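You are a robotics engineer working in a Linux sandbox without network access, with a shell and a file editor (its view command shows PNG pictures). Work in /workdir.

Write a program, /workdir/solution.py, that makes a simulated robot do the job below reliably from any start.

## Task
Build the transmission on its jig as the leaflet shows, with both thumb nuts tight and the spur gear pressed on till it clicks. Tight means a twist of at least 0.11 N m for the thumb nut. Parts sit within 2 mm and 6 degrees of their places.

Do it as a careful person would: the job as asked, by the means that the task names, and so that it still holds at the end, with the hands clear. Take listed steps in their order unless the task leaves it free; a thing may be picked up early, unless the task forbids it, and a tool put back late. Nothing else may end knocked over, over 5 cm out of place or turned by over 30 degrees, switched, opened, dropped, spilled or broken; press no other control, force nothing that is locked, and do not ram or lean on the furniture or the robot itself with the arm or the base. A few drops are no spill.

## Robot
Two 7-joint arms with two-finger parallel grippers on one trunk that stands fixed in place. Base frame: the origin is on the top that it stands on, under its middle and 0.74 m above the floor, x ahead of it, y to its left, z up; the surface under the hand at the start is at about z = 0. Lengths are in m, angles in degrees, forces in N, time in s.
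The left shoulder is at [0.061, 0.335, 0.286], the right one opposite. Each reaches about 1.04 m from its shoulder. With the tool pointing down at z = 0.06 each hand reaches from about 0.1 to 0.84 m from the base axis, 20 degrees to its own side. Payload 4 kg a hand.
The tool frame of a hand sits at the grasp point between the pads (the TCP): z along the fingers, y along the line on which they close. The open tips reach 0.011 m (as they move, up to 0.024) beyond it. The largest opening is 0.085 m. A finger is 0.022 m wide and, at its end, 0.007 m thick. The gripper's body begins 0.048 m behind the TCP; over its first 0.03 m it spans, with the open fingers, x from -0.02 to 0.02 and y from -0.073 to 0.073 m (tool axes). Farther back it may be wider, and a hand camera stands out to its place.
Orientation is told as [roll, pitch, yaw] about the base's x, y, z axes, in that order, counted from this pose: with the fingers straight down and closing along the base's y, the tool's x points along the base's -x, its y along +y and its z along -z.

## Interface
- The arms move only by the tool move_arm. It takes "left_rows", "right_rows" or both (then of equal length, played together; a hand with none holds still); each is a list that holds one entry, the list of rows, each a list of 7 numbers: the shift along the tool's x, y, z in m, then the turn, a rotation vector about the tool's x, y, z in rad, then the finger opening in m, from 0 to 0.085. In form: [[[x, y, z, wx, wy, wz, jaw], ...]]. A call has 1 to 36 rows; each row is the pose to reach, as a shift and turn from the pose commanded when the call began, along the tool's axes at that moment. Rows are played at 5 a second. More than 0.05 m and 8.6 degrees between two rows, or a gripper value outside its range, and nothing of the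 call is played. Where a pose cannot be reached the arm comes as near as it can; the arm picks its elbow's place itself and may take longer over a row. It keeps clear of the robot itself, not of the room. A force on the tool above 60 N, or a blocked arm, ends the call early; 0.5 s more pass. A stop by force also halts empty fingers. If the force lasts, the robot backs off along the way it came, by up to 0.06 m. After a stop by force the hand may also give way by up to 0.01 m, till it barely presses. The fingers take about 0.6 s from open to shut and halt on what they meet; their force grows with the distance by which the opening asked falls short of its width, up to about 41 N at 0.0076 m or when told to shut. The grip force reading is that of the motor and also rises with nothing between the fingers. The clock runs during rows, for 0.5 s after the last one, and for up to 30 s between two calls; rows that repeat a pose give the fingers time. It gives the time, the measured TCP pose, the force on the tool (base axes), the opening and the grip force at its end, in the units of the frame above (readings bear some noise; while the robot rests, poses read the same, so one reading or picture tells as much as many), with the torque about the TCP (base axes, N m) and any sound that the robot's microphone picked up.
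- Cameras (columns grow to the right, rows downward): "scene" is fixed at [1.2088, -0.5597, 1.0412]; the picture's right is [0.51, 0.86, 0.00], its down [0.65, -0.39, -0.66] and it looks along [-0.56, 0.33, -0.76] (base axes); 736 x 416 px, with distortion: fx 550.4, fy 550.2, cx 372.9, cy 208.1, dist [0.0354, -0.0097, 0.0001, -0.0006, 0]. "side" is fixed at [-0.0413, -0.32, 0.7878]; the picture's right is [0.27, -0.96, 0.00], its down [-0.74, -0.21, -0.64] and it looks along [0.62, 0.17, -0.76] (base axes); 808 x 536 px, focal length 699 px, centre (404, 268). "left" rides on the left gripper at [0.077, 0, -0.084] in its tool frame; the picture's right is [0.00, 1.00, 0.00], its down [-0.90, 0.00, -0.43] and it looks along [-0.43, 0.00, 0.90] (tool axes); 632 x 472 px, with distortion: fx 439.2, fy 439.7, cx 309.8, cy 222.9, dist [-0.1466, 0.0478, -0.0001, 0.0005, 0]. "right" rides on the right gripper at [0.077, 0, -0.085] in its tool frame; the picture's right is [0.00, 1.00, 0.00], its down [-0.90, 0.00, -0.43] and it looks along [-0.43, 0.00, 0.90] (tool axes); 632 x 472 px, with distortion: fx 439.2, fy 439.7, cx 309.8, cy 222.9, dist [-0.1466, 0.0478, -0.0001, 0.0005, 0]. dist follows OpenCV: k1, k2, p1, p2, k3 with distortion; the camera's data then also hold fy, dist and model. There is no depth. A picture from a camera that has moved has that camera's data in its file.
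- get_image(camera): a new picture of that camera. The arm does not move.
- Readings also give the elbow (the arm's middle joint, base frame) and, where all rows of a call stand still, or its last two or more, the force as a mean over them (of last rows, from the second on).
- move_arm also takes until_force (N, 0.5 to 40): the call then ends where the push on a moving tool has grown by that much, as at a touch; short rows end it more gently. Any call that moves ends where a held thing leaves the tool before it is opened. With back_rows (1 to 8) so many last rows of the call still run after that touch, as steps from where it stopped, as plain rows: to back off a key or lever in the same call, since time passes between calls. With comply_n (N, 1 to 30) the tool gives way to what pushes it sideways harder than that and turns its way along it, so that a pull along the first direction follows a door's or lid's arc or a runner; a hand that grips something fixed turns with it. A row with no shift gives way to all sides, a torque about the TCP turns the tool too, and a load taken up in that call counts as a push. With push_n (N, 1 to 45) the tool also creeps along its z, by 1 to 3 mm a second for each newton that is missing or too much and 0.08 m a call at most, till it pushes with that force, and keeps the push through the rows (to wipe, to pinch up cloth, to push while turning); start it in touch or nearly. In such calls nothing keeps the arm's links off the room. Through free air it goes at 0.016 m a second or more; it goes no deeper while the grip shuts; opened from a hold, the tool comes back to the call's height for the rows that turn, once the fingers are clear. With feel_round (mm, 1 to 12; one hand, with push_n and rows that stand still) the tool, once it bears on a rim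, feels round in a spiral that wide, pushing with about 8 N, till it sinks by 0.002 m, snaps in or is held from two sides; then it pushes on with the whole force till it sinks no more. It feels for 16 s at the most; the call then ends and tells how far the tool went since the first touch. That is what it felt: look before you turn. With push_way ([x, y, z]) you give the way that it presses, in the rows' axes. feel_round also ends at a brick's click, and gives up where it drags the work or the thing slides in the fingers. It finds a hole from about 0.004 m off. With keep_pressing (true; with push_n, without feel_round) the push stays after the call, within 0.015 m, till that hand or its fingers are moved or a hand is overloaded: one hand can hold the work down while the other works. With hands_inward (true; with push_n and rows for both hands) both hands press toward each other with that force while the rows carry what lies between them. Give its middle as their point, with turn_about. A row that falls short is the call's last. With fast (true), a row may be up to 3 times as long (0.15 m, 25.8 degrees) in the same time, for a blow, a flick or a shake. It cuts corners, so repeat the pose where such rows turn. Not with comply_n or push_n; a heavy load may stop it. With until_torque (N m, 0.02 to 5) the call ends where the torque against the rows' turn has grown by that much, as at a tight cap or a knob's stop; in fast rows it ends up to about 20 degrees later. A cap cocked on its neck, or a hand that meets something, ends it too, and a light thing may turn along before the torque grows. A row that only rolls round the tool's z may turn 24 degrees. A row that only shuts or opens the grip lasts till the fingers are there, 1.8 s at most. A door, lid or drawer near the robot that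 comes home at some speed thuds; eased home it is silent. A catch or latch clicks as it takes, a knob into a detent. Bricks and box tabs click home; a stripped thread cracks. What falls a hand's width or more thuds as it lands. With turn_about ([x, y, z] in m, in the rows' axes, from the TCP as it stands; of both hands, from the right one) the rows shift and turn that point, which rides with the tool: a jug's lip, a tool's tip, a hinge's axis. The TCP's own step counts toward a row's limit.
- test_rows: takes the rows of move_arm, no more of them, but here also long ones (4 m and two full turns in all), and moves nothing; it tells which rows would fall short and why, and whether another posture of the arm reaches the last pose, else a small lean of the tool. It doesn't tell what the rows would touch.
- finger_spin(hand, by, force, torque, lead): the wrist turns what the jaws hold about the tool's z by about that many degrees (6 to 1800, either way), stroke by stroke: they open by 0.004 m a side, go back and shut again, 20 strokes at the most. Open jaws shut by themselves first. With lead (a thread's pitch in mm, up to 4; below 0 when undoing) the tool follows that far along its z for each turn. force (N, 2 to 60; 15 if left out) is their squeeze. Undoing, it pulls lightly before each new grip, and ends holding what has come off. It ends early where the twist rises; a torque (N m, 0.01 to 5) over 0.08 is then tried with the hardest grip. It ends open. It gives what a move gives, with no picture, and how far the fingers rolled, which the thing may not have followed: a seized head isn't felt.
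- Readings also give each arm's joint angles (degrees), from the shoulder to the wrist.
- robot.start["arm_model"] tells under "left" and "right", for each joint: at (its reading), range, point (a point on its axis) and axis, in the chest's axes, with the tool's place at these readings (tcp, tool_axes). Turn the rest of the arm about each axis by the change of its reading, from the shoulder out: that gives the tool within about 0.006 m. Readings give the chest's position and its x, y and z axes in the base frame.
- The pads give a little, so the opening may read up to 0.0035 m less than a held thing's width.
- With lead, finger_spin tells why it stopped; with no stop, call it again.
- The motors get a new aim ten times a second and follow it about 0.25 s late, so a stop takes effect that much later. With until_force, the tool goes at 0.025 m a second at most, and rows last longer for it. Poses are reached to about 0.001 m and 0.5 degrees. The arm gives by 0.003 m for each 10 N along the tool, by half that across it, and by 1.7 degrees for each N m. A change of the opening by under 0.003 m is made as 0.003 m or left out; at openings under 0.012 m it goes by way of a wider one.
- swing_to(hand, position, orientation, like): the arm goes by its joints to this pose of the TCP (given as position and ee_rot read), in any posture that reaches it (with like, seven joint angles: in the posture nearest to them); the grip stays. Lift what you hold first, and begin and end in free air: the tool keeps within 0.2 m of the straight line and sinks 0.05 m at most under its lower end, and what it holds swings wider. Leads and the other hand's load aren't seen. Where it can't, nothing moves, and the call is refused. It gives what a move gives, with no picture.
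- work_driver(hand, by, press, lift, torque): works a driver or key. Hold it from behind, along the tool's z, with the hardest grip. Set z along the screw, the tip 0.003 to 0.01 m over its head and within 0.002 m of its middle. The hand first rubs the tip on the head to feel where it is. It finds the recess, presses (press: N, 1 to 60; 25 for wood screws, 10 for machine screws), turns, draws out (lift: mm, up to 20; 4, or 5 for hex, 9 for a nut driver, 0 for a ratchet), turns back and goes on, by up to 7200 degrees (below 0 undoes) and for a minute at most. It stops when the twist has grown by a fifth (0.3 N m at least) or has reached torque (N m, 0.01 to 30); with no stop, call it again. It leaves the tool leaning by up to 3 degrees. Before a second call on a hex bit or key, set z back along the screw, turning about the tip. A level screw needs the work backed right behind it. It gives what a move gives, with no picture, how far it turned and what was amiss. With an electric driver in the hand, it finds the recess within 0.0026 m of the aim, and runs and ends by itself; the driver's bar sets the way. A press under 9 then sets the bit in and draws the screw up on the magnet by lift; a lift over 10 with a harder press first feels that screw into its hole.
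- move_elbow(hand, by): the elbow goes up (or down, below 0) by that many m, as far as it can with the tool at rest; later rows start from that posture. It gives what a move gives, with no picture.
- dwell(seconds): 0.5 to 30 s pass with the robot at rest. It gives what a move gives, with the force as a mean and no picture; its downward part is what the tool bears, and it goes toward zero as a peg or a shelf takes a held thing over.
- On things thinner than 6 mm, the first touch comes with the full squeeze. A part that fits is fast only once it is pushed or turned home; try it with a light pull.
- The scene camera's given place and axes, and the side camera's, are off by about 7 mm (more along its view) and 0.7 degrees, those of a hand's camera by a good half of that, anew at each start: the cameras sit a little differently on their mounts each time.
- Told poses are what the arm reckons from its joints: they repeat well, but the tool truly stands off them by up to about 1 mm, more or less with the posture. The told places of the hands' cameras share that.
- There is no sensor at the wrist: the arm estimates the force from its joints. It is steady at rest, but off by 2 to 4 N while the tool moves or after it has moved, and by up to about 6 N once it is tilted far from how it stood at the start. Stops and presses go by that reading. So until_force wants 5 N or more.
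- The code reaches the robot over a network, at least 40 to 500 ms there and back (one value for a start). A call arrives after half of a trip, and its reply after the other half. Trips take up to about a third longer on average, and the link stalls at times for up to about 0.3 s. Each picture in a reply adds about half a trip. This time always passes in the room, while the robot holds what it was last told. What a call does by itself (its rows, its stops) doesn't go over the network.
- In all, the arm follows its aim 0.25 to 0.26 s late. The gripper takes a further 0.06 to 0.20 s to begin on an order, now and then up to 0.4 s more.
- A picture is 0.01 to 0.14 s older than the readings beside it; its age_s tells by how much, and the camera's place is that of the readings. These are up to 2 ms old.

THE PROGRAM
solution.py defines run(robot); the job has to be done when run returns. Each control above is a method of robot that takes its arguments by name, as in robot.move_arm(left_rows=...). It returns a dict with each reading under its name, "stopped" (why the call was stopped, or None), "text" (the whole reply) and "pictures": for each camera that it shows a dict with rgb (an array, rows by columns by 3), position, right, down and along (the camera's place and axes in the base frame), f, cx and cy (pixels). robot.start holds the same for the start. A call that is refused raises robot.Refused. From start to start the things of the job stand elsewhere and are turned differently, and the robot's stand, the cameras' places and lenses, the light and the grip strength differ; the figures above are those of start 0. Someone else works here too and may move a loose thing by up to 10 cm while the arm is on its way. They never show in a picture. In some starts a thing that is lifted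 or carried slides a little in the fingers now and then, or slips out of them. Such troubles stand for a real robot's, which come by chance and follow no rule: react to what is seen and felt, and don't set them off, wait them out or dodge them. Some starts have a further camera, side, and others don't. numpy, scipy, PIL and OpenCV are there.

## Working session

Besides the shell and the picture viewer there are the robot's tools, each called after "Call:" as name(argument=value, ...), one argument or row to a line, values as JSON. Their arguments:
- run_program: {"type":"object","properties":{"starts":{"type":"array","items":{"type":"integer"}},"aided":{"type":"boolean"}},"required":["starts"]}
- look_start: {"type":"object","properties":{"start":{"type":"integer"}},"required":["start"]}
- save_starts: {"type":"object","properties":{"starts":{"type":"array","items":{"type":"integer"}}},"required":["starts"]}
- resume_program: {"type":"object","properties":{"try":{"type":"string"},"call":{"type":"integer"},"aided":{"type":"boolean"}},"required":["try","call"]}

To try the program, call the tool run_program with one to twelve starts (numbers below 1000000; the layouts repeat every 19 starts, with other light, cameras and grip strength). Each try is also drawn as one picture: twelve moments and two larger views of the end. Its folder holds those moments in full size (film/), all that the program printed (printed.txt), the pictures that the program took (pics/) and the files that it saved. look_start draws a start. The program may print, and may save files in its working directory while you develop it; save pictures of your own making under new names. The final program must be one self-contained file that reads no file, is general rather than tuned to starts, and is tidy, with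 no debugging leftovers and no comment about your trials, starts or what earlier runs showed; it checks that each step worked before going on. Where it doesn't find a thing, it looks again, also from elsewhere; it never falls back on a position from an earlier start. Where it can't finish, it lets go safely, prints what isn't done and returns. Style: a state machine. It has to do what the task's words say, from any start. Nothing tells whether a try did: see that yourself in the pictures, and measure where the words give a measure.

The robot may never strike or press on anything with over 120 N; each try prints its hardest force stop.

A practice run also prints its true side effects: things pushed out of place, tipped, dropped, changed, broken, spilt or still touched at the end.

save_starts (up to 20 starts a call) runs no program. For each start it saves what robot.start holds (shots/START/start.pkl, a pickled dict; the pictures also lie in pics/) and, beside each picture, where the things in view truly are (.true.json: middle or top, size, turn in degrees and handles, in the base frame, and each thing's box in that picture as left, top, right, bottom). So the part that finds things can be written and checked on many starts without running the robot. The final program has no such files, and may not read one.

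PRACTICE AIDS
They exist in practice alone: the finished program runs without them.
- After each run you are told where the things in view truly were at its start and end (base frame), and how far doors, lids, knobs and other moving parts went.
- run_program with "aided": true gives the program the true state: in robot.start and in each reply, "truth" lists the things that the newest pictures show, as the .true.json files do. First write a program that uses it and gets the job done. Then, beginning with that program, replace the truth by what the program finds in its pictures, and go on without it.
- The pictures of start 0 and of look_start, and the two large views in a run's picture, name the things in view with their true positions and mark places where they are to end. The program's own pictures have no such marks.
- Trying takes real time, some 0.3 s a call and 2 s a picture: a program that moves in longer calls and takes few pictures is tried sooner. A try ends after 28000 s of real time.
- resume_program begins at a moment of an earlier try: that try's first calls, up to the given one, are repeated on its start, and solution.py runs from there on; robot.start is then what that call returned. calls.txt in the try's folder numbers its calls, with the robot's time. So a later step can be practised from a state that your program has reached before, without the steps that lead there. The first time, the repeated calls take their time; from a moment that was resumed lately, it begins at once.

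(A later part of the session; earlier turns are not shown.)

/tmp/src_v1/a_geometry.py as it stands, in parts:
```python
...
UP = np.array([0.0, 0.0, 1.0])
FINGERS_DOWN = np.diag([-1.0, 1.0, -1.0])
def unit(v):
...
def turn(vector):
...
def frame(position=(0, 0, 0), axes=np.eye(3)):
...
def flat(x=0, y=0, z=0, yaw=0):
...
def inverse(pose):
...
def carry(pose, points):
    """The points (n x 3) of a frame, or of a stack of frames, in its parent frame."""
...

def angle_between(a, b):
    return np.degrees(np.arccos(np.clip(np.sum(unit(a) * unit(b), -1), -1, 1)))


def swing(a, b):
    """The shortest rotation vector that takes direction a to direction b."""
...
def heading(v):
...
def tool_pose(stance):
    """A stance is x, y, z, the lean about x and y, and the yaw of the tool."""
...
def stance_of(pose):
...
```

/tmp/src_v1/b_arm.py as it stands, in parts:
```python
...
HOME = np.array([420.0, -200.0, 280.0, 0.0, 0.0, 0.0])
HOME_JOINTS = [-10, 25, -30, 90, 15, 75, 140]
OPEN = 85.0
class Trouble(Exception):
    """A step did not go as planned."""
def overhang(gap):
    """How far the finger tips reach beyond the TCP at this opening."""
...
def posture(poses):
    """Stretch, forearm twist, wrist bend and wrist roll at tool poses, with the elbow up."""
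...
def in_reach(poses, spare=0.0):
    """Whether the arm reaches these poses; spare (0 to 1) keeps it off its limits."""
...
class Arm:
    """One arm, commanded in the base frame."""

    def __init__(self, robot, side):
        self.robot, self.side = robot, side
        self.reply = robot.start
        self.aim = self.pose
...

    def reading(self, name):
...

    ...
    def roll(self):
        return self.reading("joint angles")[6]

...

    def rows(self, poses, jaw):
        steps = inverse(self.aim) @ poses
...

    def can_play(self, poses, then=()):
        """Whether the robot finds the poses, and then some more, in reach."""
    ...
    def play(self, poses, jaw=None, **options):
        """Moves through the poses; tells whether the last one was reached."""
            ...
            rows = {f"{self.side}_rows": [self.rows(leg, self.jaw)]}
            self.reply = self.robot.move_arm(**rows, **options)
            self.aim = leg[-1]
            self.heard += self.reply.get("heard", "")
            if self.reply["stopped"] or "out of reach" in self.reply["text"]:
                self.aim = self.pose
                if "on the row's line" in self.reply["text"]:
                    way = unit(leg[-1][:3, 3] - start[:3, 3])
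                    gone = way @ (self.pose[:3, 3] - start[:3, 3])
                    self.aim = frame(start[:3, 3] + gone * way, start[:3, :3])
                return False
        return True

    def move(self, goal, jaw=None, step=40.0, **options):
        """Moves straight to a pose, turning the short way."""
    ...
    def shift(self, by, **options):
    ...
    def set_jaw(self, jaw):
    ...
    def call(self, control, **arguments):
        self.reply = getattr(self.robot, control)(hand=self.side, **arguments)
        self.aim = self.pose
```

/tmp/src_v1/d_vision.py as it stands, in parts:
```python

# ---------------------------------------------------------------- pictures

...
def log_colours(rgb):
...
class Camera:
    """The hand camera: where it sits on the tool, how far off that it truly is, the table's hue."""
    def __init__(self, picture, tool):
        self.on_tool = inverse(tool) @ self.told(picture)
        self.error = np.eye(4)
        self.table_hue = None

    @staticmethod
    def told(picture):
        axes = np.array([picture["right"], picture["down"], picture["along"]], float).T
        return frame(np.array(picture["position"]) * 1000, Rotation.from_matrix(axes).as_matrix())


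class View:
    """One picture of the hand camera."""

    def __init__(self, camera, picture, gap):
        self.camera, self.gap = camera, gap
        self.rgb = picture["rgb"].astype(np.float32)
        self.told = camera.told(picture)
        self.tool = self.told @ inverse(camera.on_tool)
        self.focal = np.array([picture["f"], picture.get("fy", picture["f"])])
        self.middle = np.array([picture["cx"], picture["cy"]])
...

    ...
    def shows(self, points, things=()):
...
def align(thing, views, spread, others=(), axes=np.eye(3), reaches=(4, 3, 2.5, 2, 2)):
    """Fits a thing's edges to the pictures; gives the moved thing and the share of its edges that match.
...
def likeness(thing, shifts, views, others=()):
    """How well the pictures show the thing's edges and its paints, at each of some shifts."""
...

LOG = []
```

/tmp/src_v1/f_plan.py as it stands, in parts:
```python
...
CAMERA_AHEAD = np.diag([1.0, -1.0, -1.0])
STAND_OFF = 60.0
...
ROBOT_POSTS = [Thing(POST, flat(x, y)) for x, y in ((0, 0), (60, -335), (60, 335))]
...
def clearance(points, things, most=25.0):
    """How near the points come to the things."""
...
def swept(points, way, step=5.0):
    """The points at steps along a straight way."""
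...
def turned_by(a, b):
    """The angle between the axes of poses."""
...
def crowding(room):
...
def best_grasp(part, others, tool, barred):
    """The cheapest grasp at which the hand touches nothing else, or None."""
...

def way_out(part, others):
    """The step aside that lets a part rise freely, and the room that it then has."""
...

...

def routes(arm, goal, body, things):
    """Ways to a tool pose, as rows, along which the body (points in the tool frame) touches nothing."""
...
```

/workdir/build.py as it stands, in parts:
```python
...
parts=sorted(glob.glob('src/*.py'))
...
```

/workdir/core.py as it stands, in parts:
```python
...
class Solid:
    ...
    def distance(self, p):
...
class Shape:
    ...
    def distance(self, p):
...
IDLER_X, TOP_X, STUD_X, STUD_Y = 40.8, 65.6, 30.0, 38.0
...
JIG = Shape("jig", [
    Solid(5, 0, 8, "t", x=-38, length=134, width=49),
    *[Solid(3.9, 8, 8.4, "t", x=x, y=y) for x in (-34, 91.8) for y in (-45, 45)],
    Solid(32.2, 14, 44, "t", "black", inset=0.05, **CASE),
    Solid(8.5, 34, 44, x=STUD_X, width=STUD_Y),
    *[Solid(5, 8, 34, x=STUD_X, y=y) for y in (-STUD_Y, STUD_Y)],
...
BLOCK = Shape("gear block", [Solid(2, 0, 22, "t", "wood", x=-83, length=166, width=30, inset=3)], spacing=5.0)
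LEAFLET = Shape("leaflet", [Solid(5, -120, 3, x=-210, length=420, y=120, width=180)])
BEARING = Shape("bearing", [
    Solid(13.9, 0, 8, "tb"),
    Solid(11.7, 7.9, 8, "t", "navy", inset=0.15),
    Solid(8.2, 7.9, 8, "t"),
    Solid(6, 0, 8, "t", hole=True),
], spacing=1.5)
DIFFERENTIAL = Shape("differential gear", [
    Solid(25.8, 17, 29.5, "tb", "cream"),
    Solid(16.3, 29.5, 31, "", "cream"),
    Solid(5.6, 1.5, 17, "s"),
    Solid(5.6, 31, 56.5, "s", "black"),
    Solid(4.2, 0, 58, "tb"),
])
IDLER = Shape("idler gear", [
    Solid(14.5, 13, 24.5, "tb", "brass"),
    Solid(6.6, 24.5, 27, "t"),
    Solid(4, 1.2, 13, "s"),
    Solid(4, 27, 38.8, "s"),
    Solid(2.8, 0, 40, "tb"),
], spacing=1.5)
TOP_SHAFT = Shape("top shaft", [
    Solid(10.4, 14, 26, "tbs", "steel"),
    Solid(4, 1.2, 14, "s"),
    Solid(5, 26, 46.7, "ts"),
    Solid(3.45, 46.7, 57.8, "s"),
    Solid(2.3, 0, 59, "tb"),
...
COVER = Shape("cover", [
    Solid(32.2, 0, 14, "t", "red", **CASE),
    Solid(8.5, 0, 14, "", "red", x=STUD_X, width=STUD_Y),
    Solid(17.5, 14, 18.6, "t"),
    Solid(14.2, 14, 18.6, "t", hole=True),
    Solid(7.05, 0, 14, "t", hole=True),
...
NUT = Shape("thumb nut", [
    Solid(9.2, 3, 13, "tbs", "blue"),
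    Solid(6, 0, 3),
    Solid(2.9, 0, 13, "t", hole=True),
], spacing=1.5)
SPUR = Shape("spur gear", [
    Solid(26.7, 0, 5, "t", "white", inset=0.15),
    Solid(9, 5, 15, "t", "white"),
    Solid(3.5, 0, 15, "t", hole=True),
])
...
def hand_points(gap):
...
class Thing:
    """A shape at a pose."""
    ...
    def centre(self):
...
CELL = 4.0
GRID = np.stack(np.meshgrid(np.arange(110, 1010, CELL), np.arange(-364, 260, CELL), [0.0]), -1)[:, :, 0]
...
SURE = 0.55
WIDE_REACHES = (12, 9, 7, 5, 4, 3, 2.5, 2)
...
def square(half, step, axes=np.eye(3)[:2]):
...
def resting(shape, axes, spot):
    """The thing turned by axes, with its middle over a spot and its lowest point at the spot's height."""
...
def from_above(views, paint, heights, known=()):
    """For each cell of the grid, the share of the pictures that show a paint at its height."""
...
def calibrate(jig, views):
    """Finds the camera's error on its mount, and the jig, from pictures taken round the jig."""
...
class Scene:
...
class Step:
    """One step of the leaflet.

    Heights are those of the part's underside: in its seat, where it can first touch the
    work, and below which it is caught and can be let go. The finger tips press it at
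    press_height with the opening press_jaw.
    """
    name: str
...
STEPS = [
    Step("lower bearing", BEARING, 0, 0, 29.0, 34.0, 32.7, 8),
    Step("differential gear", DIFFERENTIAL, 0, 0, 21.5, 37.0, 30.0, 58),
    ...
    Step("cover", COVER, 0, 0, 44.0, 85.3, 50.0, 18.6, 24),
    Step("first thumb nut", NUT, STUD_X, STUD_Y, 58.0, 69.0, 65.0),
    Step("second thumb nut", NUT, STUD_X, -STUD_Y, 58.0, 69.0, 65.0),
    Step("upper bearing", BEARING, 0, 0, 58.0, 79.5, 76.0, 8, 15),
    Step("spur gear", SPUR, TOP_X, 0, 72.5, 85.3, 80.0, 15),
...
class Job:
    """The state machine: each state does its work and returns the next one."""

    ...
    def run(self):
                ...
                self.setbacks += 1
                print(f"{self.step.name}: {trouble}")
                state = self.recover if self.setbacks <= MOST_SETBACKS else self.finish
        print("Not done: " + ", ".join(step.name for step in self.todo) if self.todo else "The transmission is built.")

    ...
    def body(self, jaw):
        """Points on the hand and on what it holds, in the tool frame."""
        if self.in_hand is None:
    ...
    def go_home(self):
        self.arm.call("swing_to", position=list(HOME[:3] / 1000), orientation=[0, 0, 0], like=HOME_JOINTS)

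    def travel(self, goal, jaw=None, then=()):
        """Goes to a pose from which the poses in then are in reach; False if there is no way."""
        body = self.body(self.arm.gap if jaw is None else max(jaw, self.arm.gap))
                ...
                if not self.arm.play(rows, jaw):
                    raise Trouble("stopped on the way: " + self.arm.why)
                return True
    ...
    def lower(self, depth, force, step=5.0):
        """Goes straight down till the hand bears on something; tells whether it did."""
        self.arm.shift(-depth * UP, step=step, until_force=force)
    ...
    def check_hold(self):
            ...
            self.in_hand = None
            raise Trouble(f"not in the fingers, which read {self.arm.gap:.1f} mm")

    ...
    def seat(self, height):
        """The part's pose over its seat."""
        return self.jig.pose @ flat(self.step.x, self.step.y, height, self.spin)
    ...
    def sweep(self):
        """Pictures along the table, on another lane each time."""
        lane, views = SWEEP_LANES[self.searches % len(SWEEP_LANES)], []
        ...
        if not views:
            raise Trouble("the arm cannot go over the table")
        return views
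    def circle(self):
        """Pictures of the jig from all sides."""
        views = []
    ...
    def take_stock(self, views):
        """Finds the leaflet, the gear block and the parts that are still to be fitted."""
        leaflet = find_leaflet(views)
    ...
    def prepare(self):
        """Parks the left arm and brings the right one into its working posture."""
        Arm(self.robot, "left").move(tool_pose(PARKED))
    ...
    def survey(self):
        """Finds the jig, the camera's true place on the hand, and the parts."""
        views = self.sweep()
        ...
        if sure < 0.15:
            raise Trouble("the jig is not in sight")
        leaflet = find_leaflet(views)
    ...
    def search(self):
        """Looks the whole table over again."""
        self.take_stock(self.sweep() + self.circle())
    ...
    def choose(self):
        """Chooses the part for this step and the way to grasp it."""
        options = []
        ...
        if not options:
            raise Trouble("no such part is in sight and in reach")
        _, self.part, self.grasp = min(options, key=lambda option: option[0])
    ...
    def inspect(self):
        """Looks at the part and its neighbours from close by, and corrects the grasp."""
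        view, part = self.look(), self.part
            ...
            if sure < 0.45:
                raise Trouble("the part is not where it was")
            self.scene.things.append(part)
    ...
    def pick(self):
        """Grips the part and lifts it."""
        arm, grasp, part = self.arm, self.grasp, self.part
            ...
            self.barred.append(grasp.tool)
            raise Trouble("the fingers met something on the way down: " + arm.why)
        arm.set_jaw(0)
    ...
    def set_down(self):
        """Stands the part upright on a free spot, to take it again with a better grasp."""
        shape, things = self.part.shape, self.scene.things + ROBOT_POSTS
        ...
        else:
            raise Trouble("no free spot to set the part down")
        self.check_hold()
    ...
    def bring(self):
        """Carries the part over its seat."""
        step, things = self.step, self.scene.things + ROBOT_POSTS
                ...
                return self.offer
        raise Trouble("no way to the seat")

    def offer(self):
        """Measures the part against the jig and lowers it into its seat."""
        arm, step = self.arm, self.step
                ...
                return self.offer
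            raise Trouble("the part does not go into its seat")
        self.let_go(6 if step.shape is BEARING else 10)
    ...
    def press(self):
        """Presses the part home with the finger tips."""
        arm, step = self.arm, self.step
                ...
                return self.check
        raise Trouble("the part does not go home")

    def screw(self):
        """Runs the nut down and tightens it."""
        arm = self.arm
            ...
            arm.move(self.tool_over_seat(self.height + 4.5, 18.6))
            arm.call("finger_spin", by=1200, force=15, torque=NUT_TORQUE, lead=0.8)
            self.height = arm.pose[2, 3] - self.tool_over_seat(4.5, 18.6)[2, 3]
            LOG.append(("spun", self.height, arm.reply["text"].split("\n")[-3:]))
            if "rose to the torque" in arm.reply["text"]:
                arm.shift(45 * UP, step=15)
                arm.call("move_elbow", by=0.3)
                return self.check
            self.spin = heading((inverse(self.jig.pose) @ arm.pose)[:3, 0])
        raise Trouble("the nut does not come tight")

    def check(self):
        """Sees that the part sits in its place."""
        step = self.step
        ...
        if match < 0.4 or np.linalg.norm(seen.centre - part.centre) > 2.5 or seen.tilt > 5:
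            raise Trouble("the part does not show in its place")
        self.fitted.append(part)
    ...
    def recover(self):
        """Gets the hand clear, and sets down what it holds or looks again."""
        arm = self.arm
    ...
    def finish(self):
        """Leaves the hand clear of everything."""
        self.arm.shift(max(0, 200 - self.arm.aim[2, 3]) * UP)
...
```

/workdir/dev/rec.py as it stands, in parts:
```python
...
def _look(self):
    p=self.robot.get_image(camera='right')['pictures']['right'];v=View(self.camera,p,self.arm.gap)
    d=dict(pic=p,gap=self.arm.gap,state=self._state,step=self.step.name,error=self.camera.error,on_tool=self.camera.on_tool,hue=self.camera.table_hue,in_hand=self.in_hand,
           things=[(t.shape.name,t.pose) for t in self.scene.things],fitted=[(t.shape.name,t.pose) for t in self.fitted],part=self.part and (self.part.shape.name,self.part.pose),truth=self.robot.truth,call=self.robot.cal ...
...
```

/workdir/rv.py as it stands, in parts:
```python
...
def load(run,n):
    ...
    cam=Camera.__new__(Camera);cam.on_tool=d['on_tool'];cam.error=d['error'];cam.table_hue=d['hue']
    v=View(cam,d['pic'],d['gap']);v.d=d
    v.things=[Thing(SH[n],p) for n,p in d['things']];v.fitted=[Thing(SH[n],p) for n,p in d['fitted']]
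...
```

```bash
cd /workdir && cp -r src /tmp/src_v2 && python3 - <<'EOF'
import re
def sub(path, old, new, count=1):
    s=open(path).read()
    assert s.count(old)>=1, (path, old)
    if count==1: assert s.count(old)==1, (path, old, s.count(old))
    open(path,'w').write(s.replace(old,new))

# --- arm: keep the aim in step with the readings
sub('src/b_arm.py','''            self.reply = self.robot.move_arm(**rows, **options)
            self.aim = leg[-1]
            self.heard += self.reply.get("heard", "")
            if self.reply["stopped"] or "out of reach" in self.reply["text"]:
                self.aim = self.pose
                if "on the row's line" in self.reply["text"]:
                    way = unit(leg[-1][:3, 3] - start[:3, 3])
                    gone = way @ (self.pose[:3, 3] - start[:3, 3])
                    self.aim = frame(start[:3, 3] + gone * way, start[:3, :3])
                return False
        return True
''','''            self.note(self.robot.move_arm(**rows, **options))
            if self.reply["stopped"] or "out of reach" in self.reply["text"] or "push_n" in options:
                self.aim = self.pose
                if "on the row's line" in self.reply["text"]:
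                    way = unit(leg[-1][:3, 3] - start[:3, 3])
                    gone = way @ (self.pose[:3, 3] - start[:3, 3])
                    self.aim = frame(start[:3, 3] + gone * way, start[:3, :3])
                return False
            self.aim = halfway(leg[-1], self.pose)
        return True
''')
sub('src/b_arm.py','''    def rows(self, poses, jaw):''','''    def note(self, reply):
        self.reply = reply
        self.heard += reply.get("heard", "")

    def rows(self, poses, jaw):''')
sub('src/b_arm.py','''        self.reply = getattr(self.robot, control)(hand=self.side, **arguments)
        self.aim = self.pose
''','''        self.note(getattr(self.robot, control)(hand=self.side, **arguments))
        self.aim = self.pose

    def rest(self):
        self.note(self.robot.dwell(seconds=0.5))
''')
sub('src/b_arm.py','''    """One arm, commanded in the base frame."""''','''    """One arm, commanded in the base frame.

    aim is the pose from which rows count. It is drawn toward the readings after each move,
    so that the next one makes up for the error of the last.
    """''')
sub('src/a_geometry.py','''def angle_between(a, b):''','''def halfway(a, b):
    rotation = Rotation.from_matrix(np.array([a[:3, :3], b[:3, :3]])).mean()
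    return frame((a[:3, 3] + b[:3, 3]) / 2, rotation.as_matrix())


def angle_between(a, b):''')

# --- views ride on the told tool pose
sub('src/d_vision.py','''        self.on_tool = inverse(tool) @ self.told(picture)
        self.error = np.eye(4)
        self.table_hue = None

    @staticmethod
    def told(picture):
        axes = np.array([picture["right"], picture["down"], picture["along"]], float).T
        return frame(np.array(picture["position"]) * 1000, Rotation.from_matrix(axes).as_matrix())
''','''        axes = Rotation.from_matrix(np.array([picture["right"], picture["down"], picture["along"]], float).T)
        self.on_tool = inverse(tool) @ frame(np.array(picture["position"]) * 1000, axes.as_matrix())
        self.error = np.eye(4)
        self.table_hue = None
''')
sub('src/d_vision.py','''    def __init__(self, camera, picture, gap):
        self.camera, self.gap = camera, gap
        self.rgb = picture["rgb"].astype(np.float32)
        self.told = camera.told(picture)
        self.tool = self.told @ inverse(camera.on_tool)
''','''    def __init__(self, camera, picture, tool, gap):
        self.camera, self.tool, self.gap = camera, tool, gap
        self.rgb = picture["rgb"].astype(np.float32)
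        self.told = tool @ camera.on_tool
''')
sub('src/d_vision.py','''

LOG = []''','''

def likeliest(thing, shifts, views, others=()):
    """The thing at that shift where the pictures look most like it."""
    edges, paints = likeness(thing, shifts, views, others)
    return Thing(thing.shape, frame(shifts[np.argmax(2 * edges + paints)]) @ thing.pose)


LOG = []''')
EOF
cat > src/g_job.py <<'EOF'


# ---------------------------------------------------------------- the job

PARKED = (360, 290, 470, 0, 0, 25)
SWEEP = ((260, 270, 20), (350, 270, 0), (520, 270, 0), (660, 260, -5), (760, 240, -22))
SWEEP_LANES = (-80, -210, -10)
ROUND_THE_JIG = ((0, 30), (-100, 15), (-190, 30), (-280, 15))
NUT_TORQUE = 0.18
MOST_SETBACKS = 10


@dataclass
class Step:
    """One step of the leaflet.

    Heights are those of the part's underside: in its seat, where it can first touch the
    work, and below which it is caught and can be let go. The finger tips press it at
    press_height and press_x with the opening press_jaw.
    """
    name: str
    shape: Shape
    x: float
    y: float
    seat: float
    entry: float
    caught: float
    press_height: float = 0.0
    press_jaw: float = 0.0
    press_x: float = 0.0


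STEPS = [
    Step("lower bearing", BEARING, 0, 0, 29.0, 34.0, 32.9, 8, 12),
    Step("differential gear", DIFFERENTIAL, 0, 0, 21.5, 37.0, 31.0, 58),
    Step("idler gear", IDLER, IDLER_X, 0, 26.0, 34.0, 30.0, 40),
    Step("top shaft", TOP_SHAFT, TOP_X, 0, 26.3, 34.0, 30.0, 59),
    Step("cover", COVER, 0, 0, 44.0, 78.0, 62.0, 14, 28, STUD_X),
    Step("first thumb nut", NUT, STUD_X, STUD_Y, 58.0, 69.0, 64.5),
    Step("second thumb nut", NUT, STUD_X, -STUD_Y, 58.0, 69.0, 64.5),
    Step("upper bearing", BEARING, 0, 0, 58.0, 79.5, 75.5, 8, 17),
    Step("spur gear", SPUR, TOP_X, 0, 72.0, 85.3, 80.0, 15),
]


class Job:
    """The state machine: each state does its work and returns the next one."""

    def __init__(self, robot):
        self.robot, self.arm = robot, Arm(robot, "right")
        self.camera = Camera(robot.start["pictures"]["right"], self.arm.pose)
        self.scene, self.jig, self.fitted = Scene(), None, []
        self.todo = list(STEPS)
        self.part = self.grasp = self.in_hand = self.work = self.spin = self.height = None
        self.barred = []
        self.setbacks = self.searches = self.offers = 0

    def run(self):
        state = self.prepare
        while state:
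            try:
                state = state()
            except (Trouble, self.robot.Refused) as trouble:
                self.setbacks += 1
                print(f"{self.step.name}: {trouble}")
                state = self.recover if self.setbacks <= MOST_SETBACKS else self.finish
        print("Not done: " + ", ".join(step.name for step in self.todo) if self.todo else "The transmission is built.")

    # -- helpers

    @property
    def step(self):
        return self.todo[0] if self.todo else STEPS[-1]

    def others(self, part):
        return [thing for thing in self.scene.things + ROBOT_POSTS if thing is not part]

    def look(self):
        self.arm.rest()
        picture = self.robot.get_image(camera="right")["pictures"]["right"]
        return View(self.camera, picture, self.arm.pose, self.arm.gap)

    def body(self, jaw):
        """Points on the hand and on what it holds, in the tool frame."""
        if self.in_hand is None:
            return hand_points(jaw)
        return np.r_[hand_points(self.grasp.width), carry(self.in_hand, self.part.shape.hull)]

    def go_home(self):
        self.arm.call("swing_to", position=list(HOME[:3] / 1000), orientation=[0, 0, 0], like=HOME_JOINTS)

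    def travel(self, goal, jaw=None, then=()):
        """Goes to a pose from which the poses in then are in reach; False if there is no way."""
        body = self.body(self.arm.gap if jaw is None else max(jaw, self.arm.gap))
        for rows in islice(routes(self.arm, goal, body, self.scene.things + ROBOT_POSTS), 4):
            if self.arm.can_play(rows, then):
                if not self.arm.play(rows, jaw):
                    raise Trouble("stopped on the way: " + self.arm.why)
                return True
        return False

    def lower(self, depth, force, step=5.0):
        """Goes straight down till the hand bears on something; tells whether it did."""
        self.arm.shift(-depth * UP, step=max(step, depth / 19.5), until_force=force)
        return bool(self.arm.reply["stopped"])

    def holds(self):
        return abs(self.arm.gap - self.grasp.width) < 2.0 and "left the tool" not in self.arm.why

    def check_hold(self):
        if not self.holds():
            self.in_hand = None
            raise Trouble(f"not in the fingers, which read {self.arm.gap:.1f} mm")

    def let_go(self, spare):
        self.arm.set_jaw(self.grasp.width + spare)
        self.in_hand = None

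    def seat(self, height):
        """The part's pose over its seat."""
        return self.work @ flat(self.step.x, self.step.y, height, self.spin)

    def held_height(self):
        return (self.arm.pose @ self.in_hand)[2, 3] - self.work[2, 3]

    def tool_over_seat(self, tip_height, gap):
        """The tool's pose over the seat, with its finger tips at a height."""
        return self.seat(tip_height + overhang(gap)) @ frame((self.step.press_x, 0, 0), CAMERA_AHEAD)

    def find_work(self, view, hiding):
        """Takes the jig's place from this picture, which makes up for the arm's error in this posture."""
        seen, match = align(self.jig, [view], [1.5, 1.5, 0.4, 0.1, 0.1, 0.3], hiding, reaches=(6, 4, 3, 2.5, 2))
        LOG.append(("jig", (seen.pose - self.jig.pose)[:3, 3], heading(seen.pose[:3, 0]), match))
        pose = seen.pose if match > 0.5 and np.linalg.norm(seen.centre - self.jig.centre) < 3 else self.jig.pose
        self.work = flat(*pose[:3, 3], heading(pose[:3, 0]))

    def measure_hold(self, view, along):
        """Fits the held part to the picture; along is how far it may have slid along the fingers."""
        shape, axes = self.part.shape, view.tool[:3, :3]
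        guess = Thing(shape, view.tool @ self.in_hand)
        shifts = np.array(list(product(np.arange(-5, 5.1, 0.5), np.arange(-1.5, 1.6, 0.5), [0]))) @ axes.T
        spread = [1.5, 1.5, along, 0.2, 0.2, 3 if shape is COVER else 0.01]
        seen, match = align(likeliest(guess, shifts, [view]), [view], spread, axes=axes,
                            reaches=WIDE_REACHES if shape is COVER else (4, 3, 2.5, 2, 2))
        off = np.linalg.norm(carry(seen.pose, shape.hull) - carry(guess.pose, shape.hull), axis=1).max()
        LOG.append(("hold", (inverse(view.tool) @ seen.pose)[:3, 3], (seen.centre - guess.centre) @ axes, off, match))
        return inverse(view.tool) @ seen.pose, off, match

    def sweep(self):
        """Pictures along the table, on another lane each time."""
        lane, views = SWEEP_LANES[self.searches % len(SWEEP_LANES)], []
        self.searches += 1
        for x, z, lean in SWEEP:
            if self.travel(tool_pose([x, lane, z, 0, lean, 0]), OPEN):
                views.append(self.look())
        if not views:
            raise Trouble("the arm cannot go over the table")
        return views

    def circle(self):
        """Pictures of the jig from all sides."""
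        views = []
        for yaw, slant in ROUND_THE_JIG:
            axes = turn(UP * yaw) @ turn([0, 25.5 - slant, 0]) @ FINGERS_DOWN
            eye = self.camera.on_tool @ [0, 0, 250, 1]
            if self.travel(frame(self.jig.centre - axes @ eye[:3], axes)):
                views.append(self.look())
        return views

    def take_stock(self, views):
        """Finds the leaflet, the gear block and the parts that are still to be fitted."""
        leaflet = find_leaflet(views)
        self.scene.things = [self.jig, *self.fitted] + [leaflet] * bool(leaflet)
        for shape in sorted([BLOCK] + [step.shape for step in self.todo], key=lambda s: (s is TOP_SHAFT, -s.radius)):
            thing, sure = self.scene.find(shape, views)
            LOG.append(("stock", shape.name, thing and thing.centre, thing and thing.tilt, sure))
            if sure > 0.4:
                self.scene.things.append(thing)
        self.bare = from_above(views, "table", 0.0) > 0.5
        self.barred = []

    # -- states

    def prepare(self):
        """Parks the left arm and brings the right one into its working posture."""
        Arm(self.robot, "left").move(tool_pose(PARKED))
        joints = self.arm.reading("joint angles")
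        if abs(joints[0]) > 90 or joints[1] < 0:
            self.go_home()
        return self.survey

    def survey(self):
        """Finds the jig, the camera's true place on the hand, and the parts."""
        views = self.sweep()
        hues = np.concatenate([log_colours(view.rgb)[:270:4, ::4, :2] for view in views[:4]])
        self.camera.table_hue = np.median(hues, (0, 1))
        jig, sure = Scene().find(JIG, views)
        if sure < 0.15:
            raise Trouble("the jig is not in sight")
        leaflet = find_leaflet(views)
        self.jig, self.scene.things = jig, [jig] + [leaflet] * bool(leaflet)
        try:
            round_it = self.circle()
            self.jig = calibrate(jig, [max(views, key=lambda v: v.shows(carry(jig.pose, JIG.points)).sum())] + round_it)
        except Trouble:
            self.jig = None
            raise
        self.work = self.jig.pose
        self.take_stock(views + round_it)
        return self.choose

    def search(self):
        """Looks the whole table over again."""
        self.take_stock(self.sweep() + self.circle())
        return self.choose

    def choose(self):
        """Chooses the part for this step and the way to grasp it."""
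        options = []
        for part in self.scene.things:
            if part.shape is self.step.shape and part not in self.fitted:
                grasp = best_grasp(part, self.others(part), self.arm.aim, self.barred)
                if grasp:
                    options.append((grasp.cost + crowding(way_out(part, self.others(part))[1]), part, grasp))
        if not options:
            raise Trouble("no such part is in sight and in reach")
        _, self.part, self.grasp = min(options, key=lambda option: option[0])
        LOG.append(("grasp", stance_of(self.grasp.tool).round(), self.grasp.jaw, self.grasp.fits, self.grasp.cost))
        if self.travel(self.grasp.stand_off, self.grasp.jaw, [self.grasp.tool]):
            return self.inspect
        self.barred.append(self.grasp.tool)
        return self.choose

    def inspect(self):
        """Looks at the part and its neighbours from close by, and corrects the grasp."""
        view, part = self.look(), self.part
        nearby = self.scene.near(part.centre, 45, but=[part])
        seen, sure = self.scene.settle(likeliest(part, square(6, 0.6), [view], nearby), [view], but=[part])
        LOG.append(("seen", seen.centre - part.centre, seen.tilt, sure))
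        if sure < SURE:
            self.scene.things.remove(part)
            seen, sure = self.scene.find_at(part.shape, [view], [part.centre * [1, 1, 0]])
            LOG.append(("refound", seen and seen.centre - part.centre, sure))
            if sure < 0.45:
                raise Trouble("the part is not where it was")
            self.scene.things.append(part)
        part.pose = seen.pose
        for thing in nearby:
            if thing.shape not in (LEAFLET, JIG) and thing not in self.fitted:
                seen, sure = self.scene.settle(thing, [view], but=[thing])
                if sure > 0.7 and np.linalg.norm(seen.centre - thing.centre) < 4:
                    thing.pose = seen.pose
        grasp = best_grasp(part, self.others(part), self.arm.aim, self.barred)
        if not grasp or turned_by(grasp.tool, self.arm.aim) > 8 or np.linalg.norm((grasp.stand_off - self.arm.aim)[:3, 3]) > 10:
            self.setbacks += 0.25
            return self.choose if self.setbacks <= MOST_SETBACKS else self.finish
        self.grasp = grasp
        return self.pick

    def pick(self):
        """Grips the part and lifts it."""
        arm, grasp, part = self.arm, self.grasp, self.part
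        arm.move(grasp.tool @ frame((0, 0, 15 - STAND_OFF)), grasp.jaw, step=10)
        if not arm.move(grasp.tool, step=5, until_force=7):
            self.barred.append(grasp.tool)
            raise Trouble("the fingers met something on the way down: " + arm.why)
        arm.set_jaw(0)
        view = self.look()
        self.check_hold()
        self.scene.things.remove(part)
        self.in_hand = between_pads(inverse(arm.pose) @ part.pose, inverse(part.pose) @ grasp.tool)
        self.in_hand = self.measure_hold(view, 0.2)[0]
        aside = way_out(part, self.others(part))[0]
        rise = [2 * UP, 3 * UP + aside, 20 * UP + aside, 45 * UP + aside, 70 * UP + aside]
        arm.play(frame(rise) @ arm.aim)
        self.check_hold()
        self.offers = 0
        return self.bring if grasp.fits else self.set_down

    def set_down(self):
        """Stands the part upright on a free spot, to take it again with a better grasp."""
        shape, things = self.part.shape, self.scene.things + ROBOT_POSTS
        spots = GRID[::6, ::6][minimum_filter(self.bare, int(2 * shape.radius / CELL) + 6)[::6, ::6]]
        spots = spots[(spots[:, 0] > 360) & (spots[:, 0] < 700) & (np.abs(spots[:, 1] + 150) < 150)]
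        here = (self.arm.aim @ self.in_hand)
        room = np.min([thing.distance(spots[:, None] + np.outer([4, 20, 40], UP)).min(1) for thing in things], 0)
        costs = np.linalg.norm(spots - here[:3, 3], axis=1) / 30 + np.maximum(0, 50 + shape.radius - room)
        for spot, yaw in product(spots[np.argsort(costs)[:12]], sorted(range(-180, 180, 20), key=abs)):
            stood = resting(shape, turn(UP * (yaw + heading(here[:3, 0]))), spot)
            tool = stood.pose @ inverse(self.in_hand)
            over = frame(45 * UP) @ tool
            if (in_reach(np.array([tool, over]), 1).all()
                    and clearance(swept(carry(tool, self.body(0)), 45 * UP), things) > 12
                    and getattr(best_grasp(stood, things, tool, []), "cost", 99) < 15
                    and self.travel(over, then=[tool])):
                break
        else:
            raise Trouble("no free spot to set the part down")
        self.check_hold()
        self.arm.move(frame(14 * UP) @ tool, step=10)
        self.lower(19, 5, step=1.5)
        self.check_hold()
        LOG.append(("stood", (self.arm.pose @ self.in_hand)[:3, 3] - stood.pose[:3, 3]))
        self.let_go(12)
        self.scene.things.append(stood)
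        self.barred = []
        self.arm.move(self.arm.aim @ frame((0, 0, -STAND_OFF)), step=15)
        return self.choose

    def bring(self):
        """Carries the part over its seat."""
        step, things = self.step, self.scene.things + ROBOT_POSTS
        if step.shape is not COVER:
            self.in_hand = self.in_hand @ flat(yaw=heading(inverse(self.in_hand)[:3, 0]))
        fingers = np.r_[hand_points(self.grasp.width), hand_points(self.grasp.width + 6)]
        for self.spin in (0,) if step.shape is COVER else (0, 30, -30, 60, -60, 90, -90, 180):
            tool = self.seat(step.seat + 4) @ inverse(self.in_hand)
            over = self.seat(step.entry + 45) @ inverse(self.in_hand)
            if clearance(swept(carry(tool, fingers), 40 * UP), things) > 0 and self.travel(over, then=[tool]):
                self.check_hold()
                self.arm.move(self.seat(step.entry + 14) @ inverse(self.in_hand), step=5, until_force=8)
                return self.offer
        raise Trouble("no way to the seat")

    def offer(self):
        """Measures the part against the jig and lowers it into its seat."""
        arm, step = self.arm, self.step
        view = self.look()
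        self.check_hold()
        seen, off, match = self.measure_hold(view, 0.2)
        if off > 1.0:
            self.in_hand = seen
        self.find_work(view, [Thing(step.shape, view.tool @ self.in_hand), *self.fitted])
        for over in (9, 5, 2):
            arm.move(self.seat(step.entry + over) @ inverse(self.in_hand), step=2, until_force=8)
            LOG.append(("over", (inverse(self.seat(step.entry + over)) @ arm.pose @ self.in_hand)[:3, 3]))
        self.lower(self.held_height() - step.seat + 2, 10, step=2)
        LOG.append(("height", (inverse(self.seat(0)) @ arm.pose @ self.in_hand)[:3, 3], arm.force))
        if self.holds() and self.held_height() > step.caught:
            arm.play(np.array([arm.aim] * 3), push_n=10, feel_round=3)
            LOG.append(("felt", (inverse(self.seat(0)) @ arm.pose @ self.in_hand)[:3, 3], arm.force, arm.reply["text"].split("\n")[-2:]))
        self.check_hold()
        self.height = self.held_height()
        self.offers += 1
        if self.height > step.caught:
            arm.shift((step.entry + 14 - self.height) * UP, step=8)
            if self.offers < 2:
                return self.offer
            raise Trouble("the part does not go into its seat")
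        self.let_go(6 if step.shape is BEARING else 10)
        if step.shape is NUT:
            return self.screw
        arm.shift(45 * UP, step=12)
        return self.press if step.shape in (BEARING, SPUR) or self.height > step.seat + 1.2 else self.check

    def press(self):
        """Presses the part home with the finger tips."""
        arm, step = self.arm, self.step
        arm.set_jaw(step.press_jaw)
        for force in (20, 30, 40, 40, 40):
            for over in (12, 4):
                arm.move(self.tool_over_seat(self.height + step.press_height + over, step.press_jaw), step=12)
            self.lower(self.height - step.seat + 4 + force / 2, force, step=2)
            self.height = arm.pose[2, 3] - self.tool_over_seat(step.press_height, step.press_jaw)[2, 3]
            LOG.append(("pressed", force, self.height, arm.force, arm.heard))
            if "snap" in arm.heard if step.shape is SPUR else self.height < step.seat + 0.9:
                arm.shift(45 * UP, step=15)
                return self.check
        raise Trouble("the part does not go home")

    def screw(self):
        """Runs the nut down and tightens it."""
        arm = self.arm
        for _ in range(6):
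            arm.move(self.tool_over_seat(self.height + 4.5, 18.6))
            arm.call("finger_spin", by=1200, force=15, torque=NUT_TORQUE, lead=0.8)
            self.height = arm.pose[2, 3] - self.tool_over_seat(4.5, 18.6)[2, 3]
            LOG.append(("spun", self.height, arm.reply["text"].split("\n")[-1:]))
            if "rose to the torque" in arm.reply["text"]:
                arm.shift(45 * UP, step=15)
                arm.call("move_elbow", by=0.3)
                return self.check
            self.spin = heading((inverse(self.work) @ arm.pose)[:3, 0])
        raise Trouble("the nut does not come tight")

    def check(self):
        """Sees that the part sits in its place."""
        step = self.step
        self.spin = 0
        part = Thing(step.shape, self.seat(step.seat))
        self.scene.things.append(part)
        self.travel(self.tool_over_seat(part.centre[2] + 75, 45), 45)
        self.scene.things.remove(part)
        view = self.look()
        self.find_work(view, [part, *self.fitted])
        part.pose = self.seat(step.seat)
        seen, match = align(part, [view], [1, 1, 1, 2, 2, 0.01], [self.jig, *self.fitted])
        LOG.append(("check", seen.centre - part.centre, seen.tilt, match, likeness(seen, np.zeros((1, 3)), [view], [self.jig, *self.fitted])))
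        if match < 0.4 or np.linalg.norm(seen.centre - part.centre) > 2.5 or seen.tilt > 5:
            raise Trouble("the part does not show in its place")
        self.scene.things.append(part)
        self.fitted.append(part)
        self.todo.pop(0)
        self.barred, self.arm.heard, self.setbacks = [], "", 0
        return self.choose if self.todo else self.finish

    def recover(self):
        """Gets the hand clear, and sets down what it holds or looks again."""
        arm = self.arm
        if self.in_hand is not None and not self.holds():
            self.in_hand = None
        if self.in_hand is None:
            arm.set_jaw(arm.gap + 5)
        arm.shift(max(0, 150 - arm.aim[2, 3]) * UP, step=15)
        arm.call("move_elbow", by=0.3)
        if self.in_hand is not None:
            return self.set_down
        return self.search if self.jig else self.survey

    def finish(self):
        """Leaves the hand clear of everything."""
        self.arm.shift(max(0, 200 - self.arm.aim[2, 3]) * UP)


def run(robot):
    Job(robot).run()
EOF
python3 - <<'EOF'
def sub(path, old, new):
    s=open(path).read(); assert s.count(old)==1,(path,old,s.count(old)); open(path,'w').write(s.replace(old,new))
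sub('/workdir/src/f_plan.py','''def way_out(part, others):''','''def between_pads(in_hand, meant):
    """A part's pose in the tool frame once the pads have squared and centred it; meant is the tool on the part."""
    axis = in_hand[:3, 2]
    axes = turn(swing(axis, axis * [1, 0, 1])) @ in_hand[:3, :3]
    return frame(carry(in_hand, meant[None, :3, 3])[0] * [1, 0, 1] - axes @ meant[:3, 3], axes)


def way_out(part, others):''')
sub('/workdir/dev/rec.py',"p=self.robot.get_image(camera='right')['pictures']['right'];v=View(self.camera,p,self.arm.gap)\n    d=dict(pic=p,","self.arm.rest();p=self.robot.get_image(camera='right')['pictures']['right'];v=View(self.camera,p,self.arm.pose,self.arm.gap)\n    d=dict(pic=p,tool=self.arm.pose,work=self.work,")
sub('/workdir/rv.py',"v=View(cam,d['pic'],d['gap'])","v=View(cam,d['pic'],d['tool'],d['gap'])")
EOF
cd /workdir
python3 build.py dev/rec.py && python3 -c "import core" && df -h . | tail -1 && du -sh runs/014_start7
```

```text
1424 lines
/dev/vda        252G  2.6G   79G   4% /
92M	runs/014_start7
```

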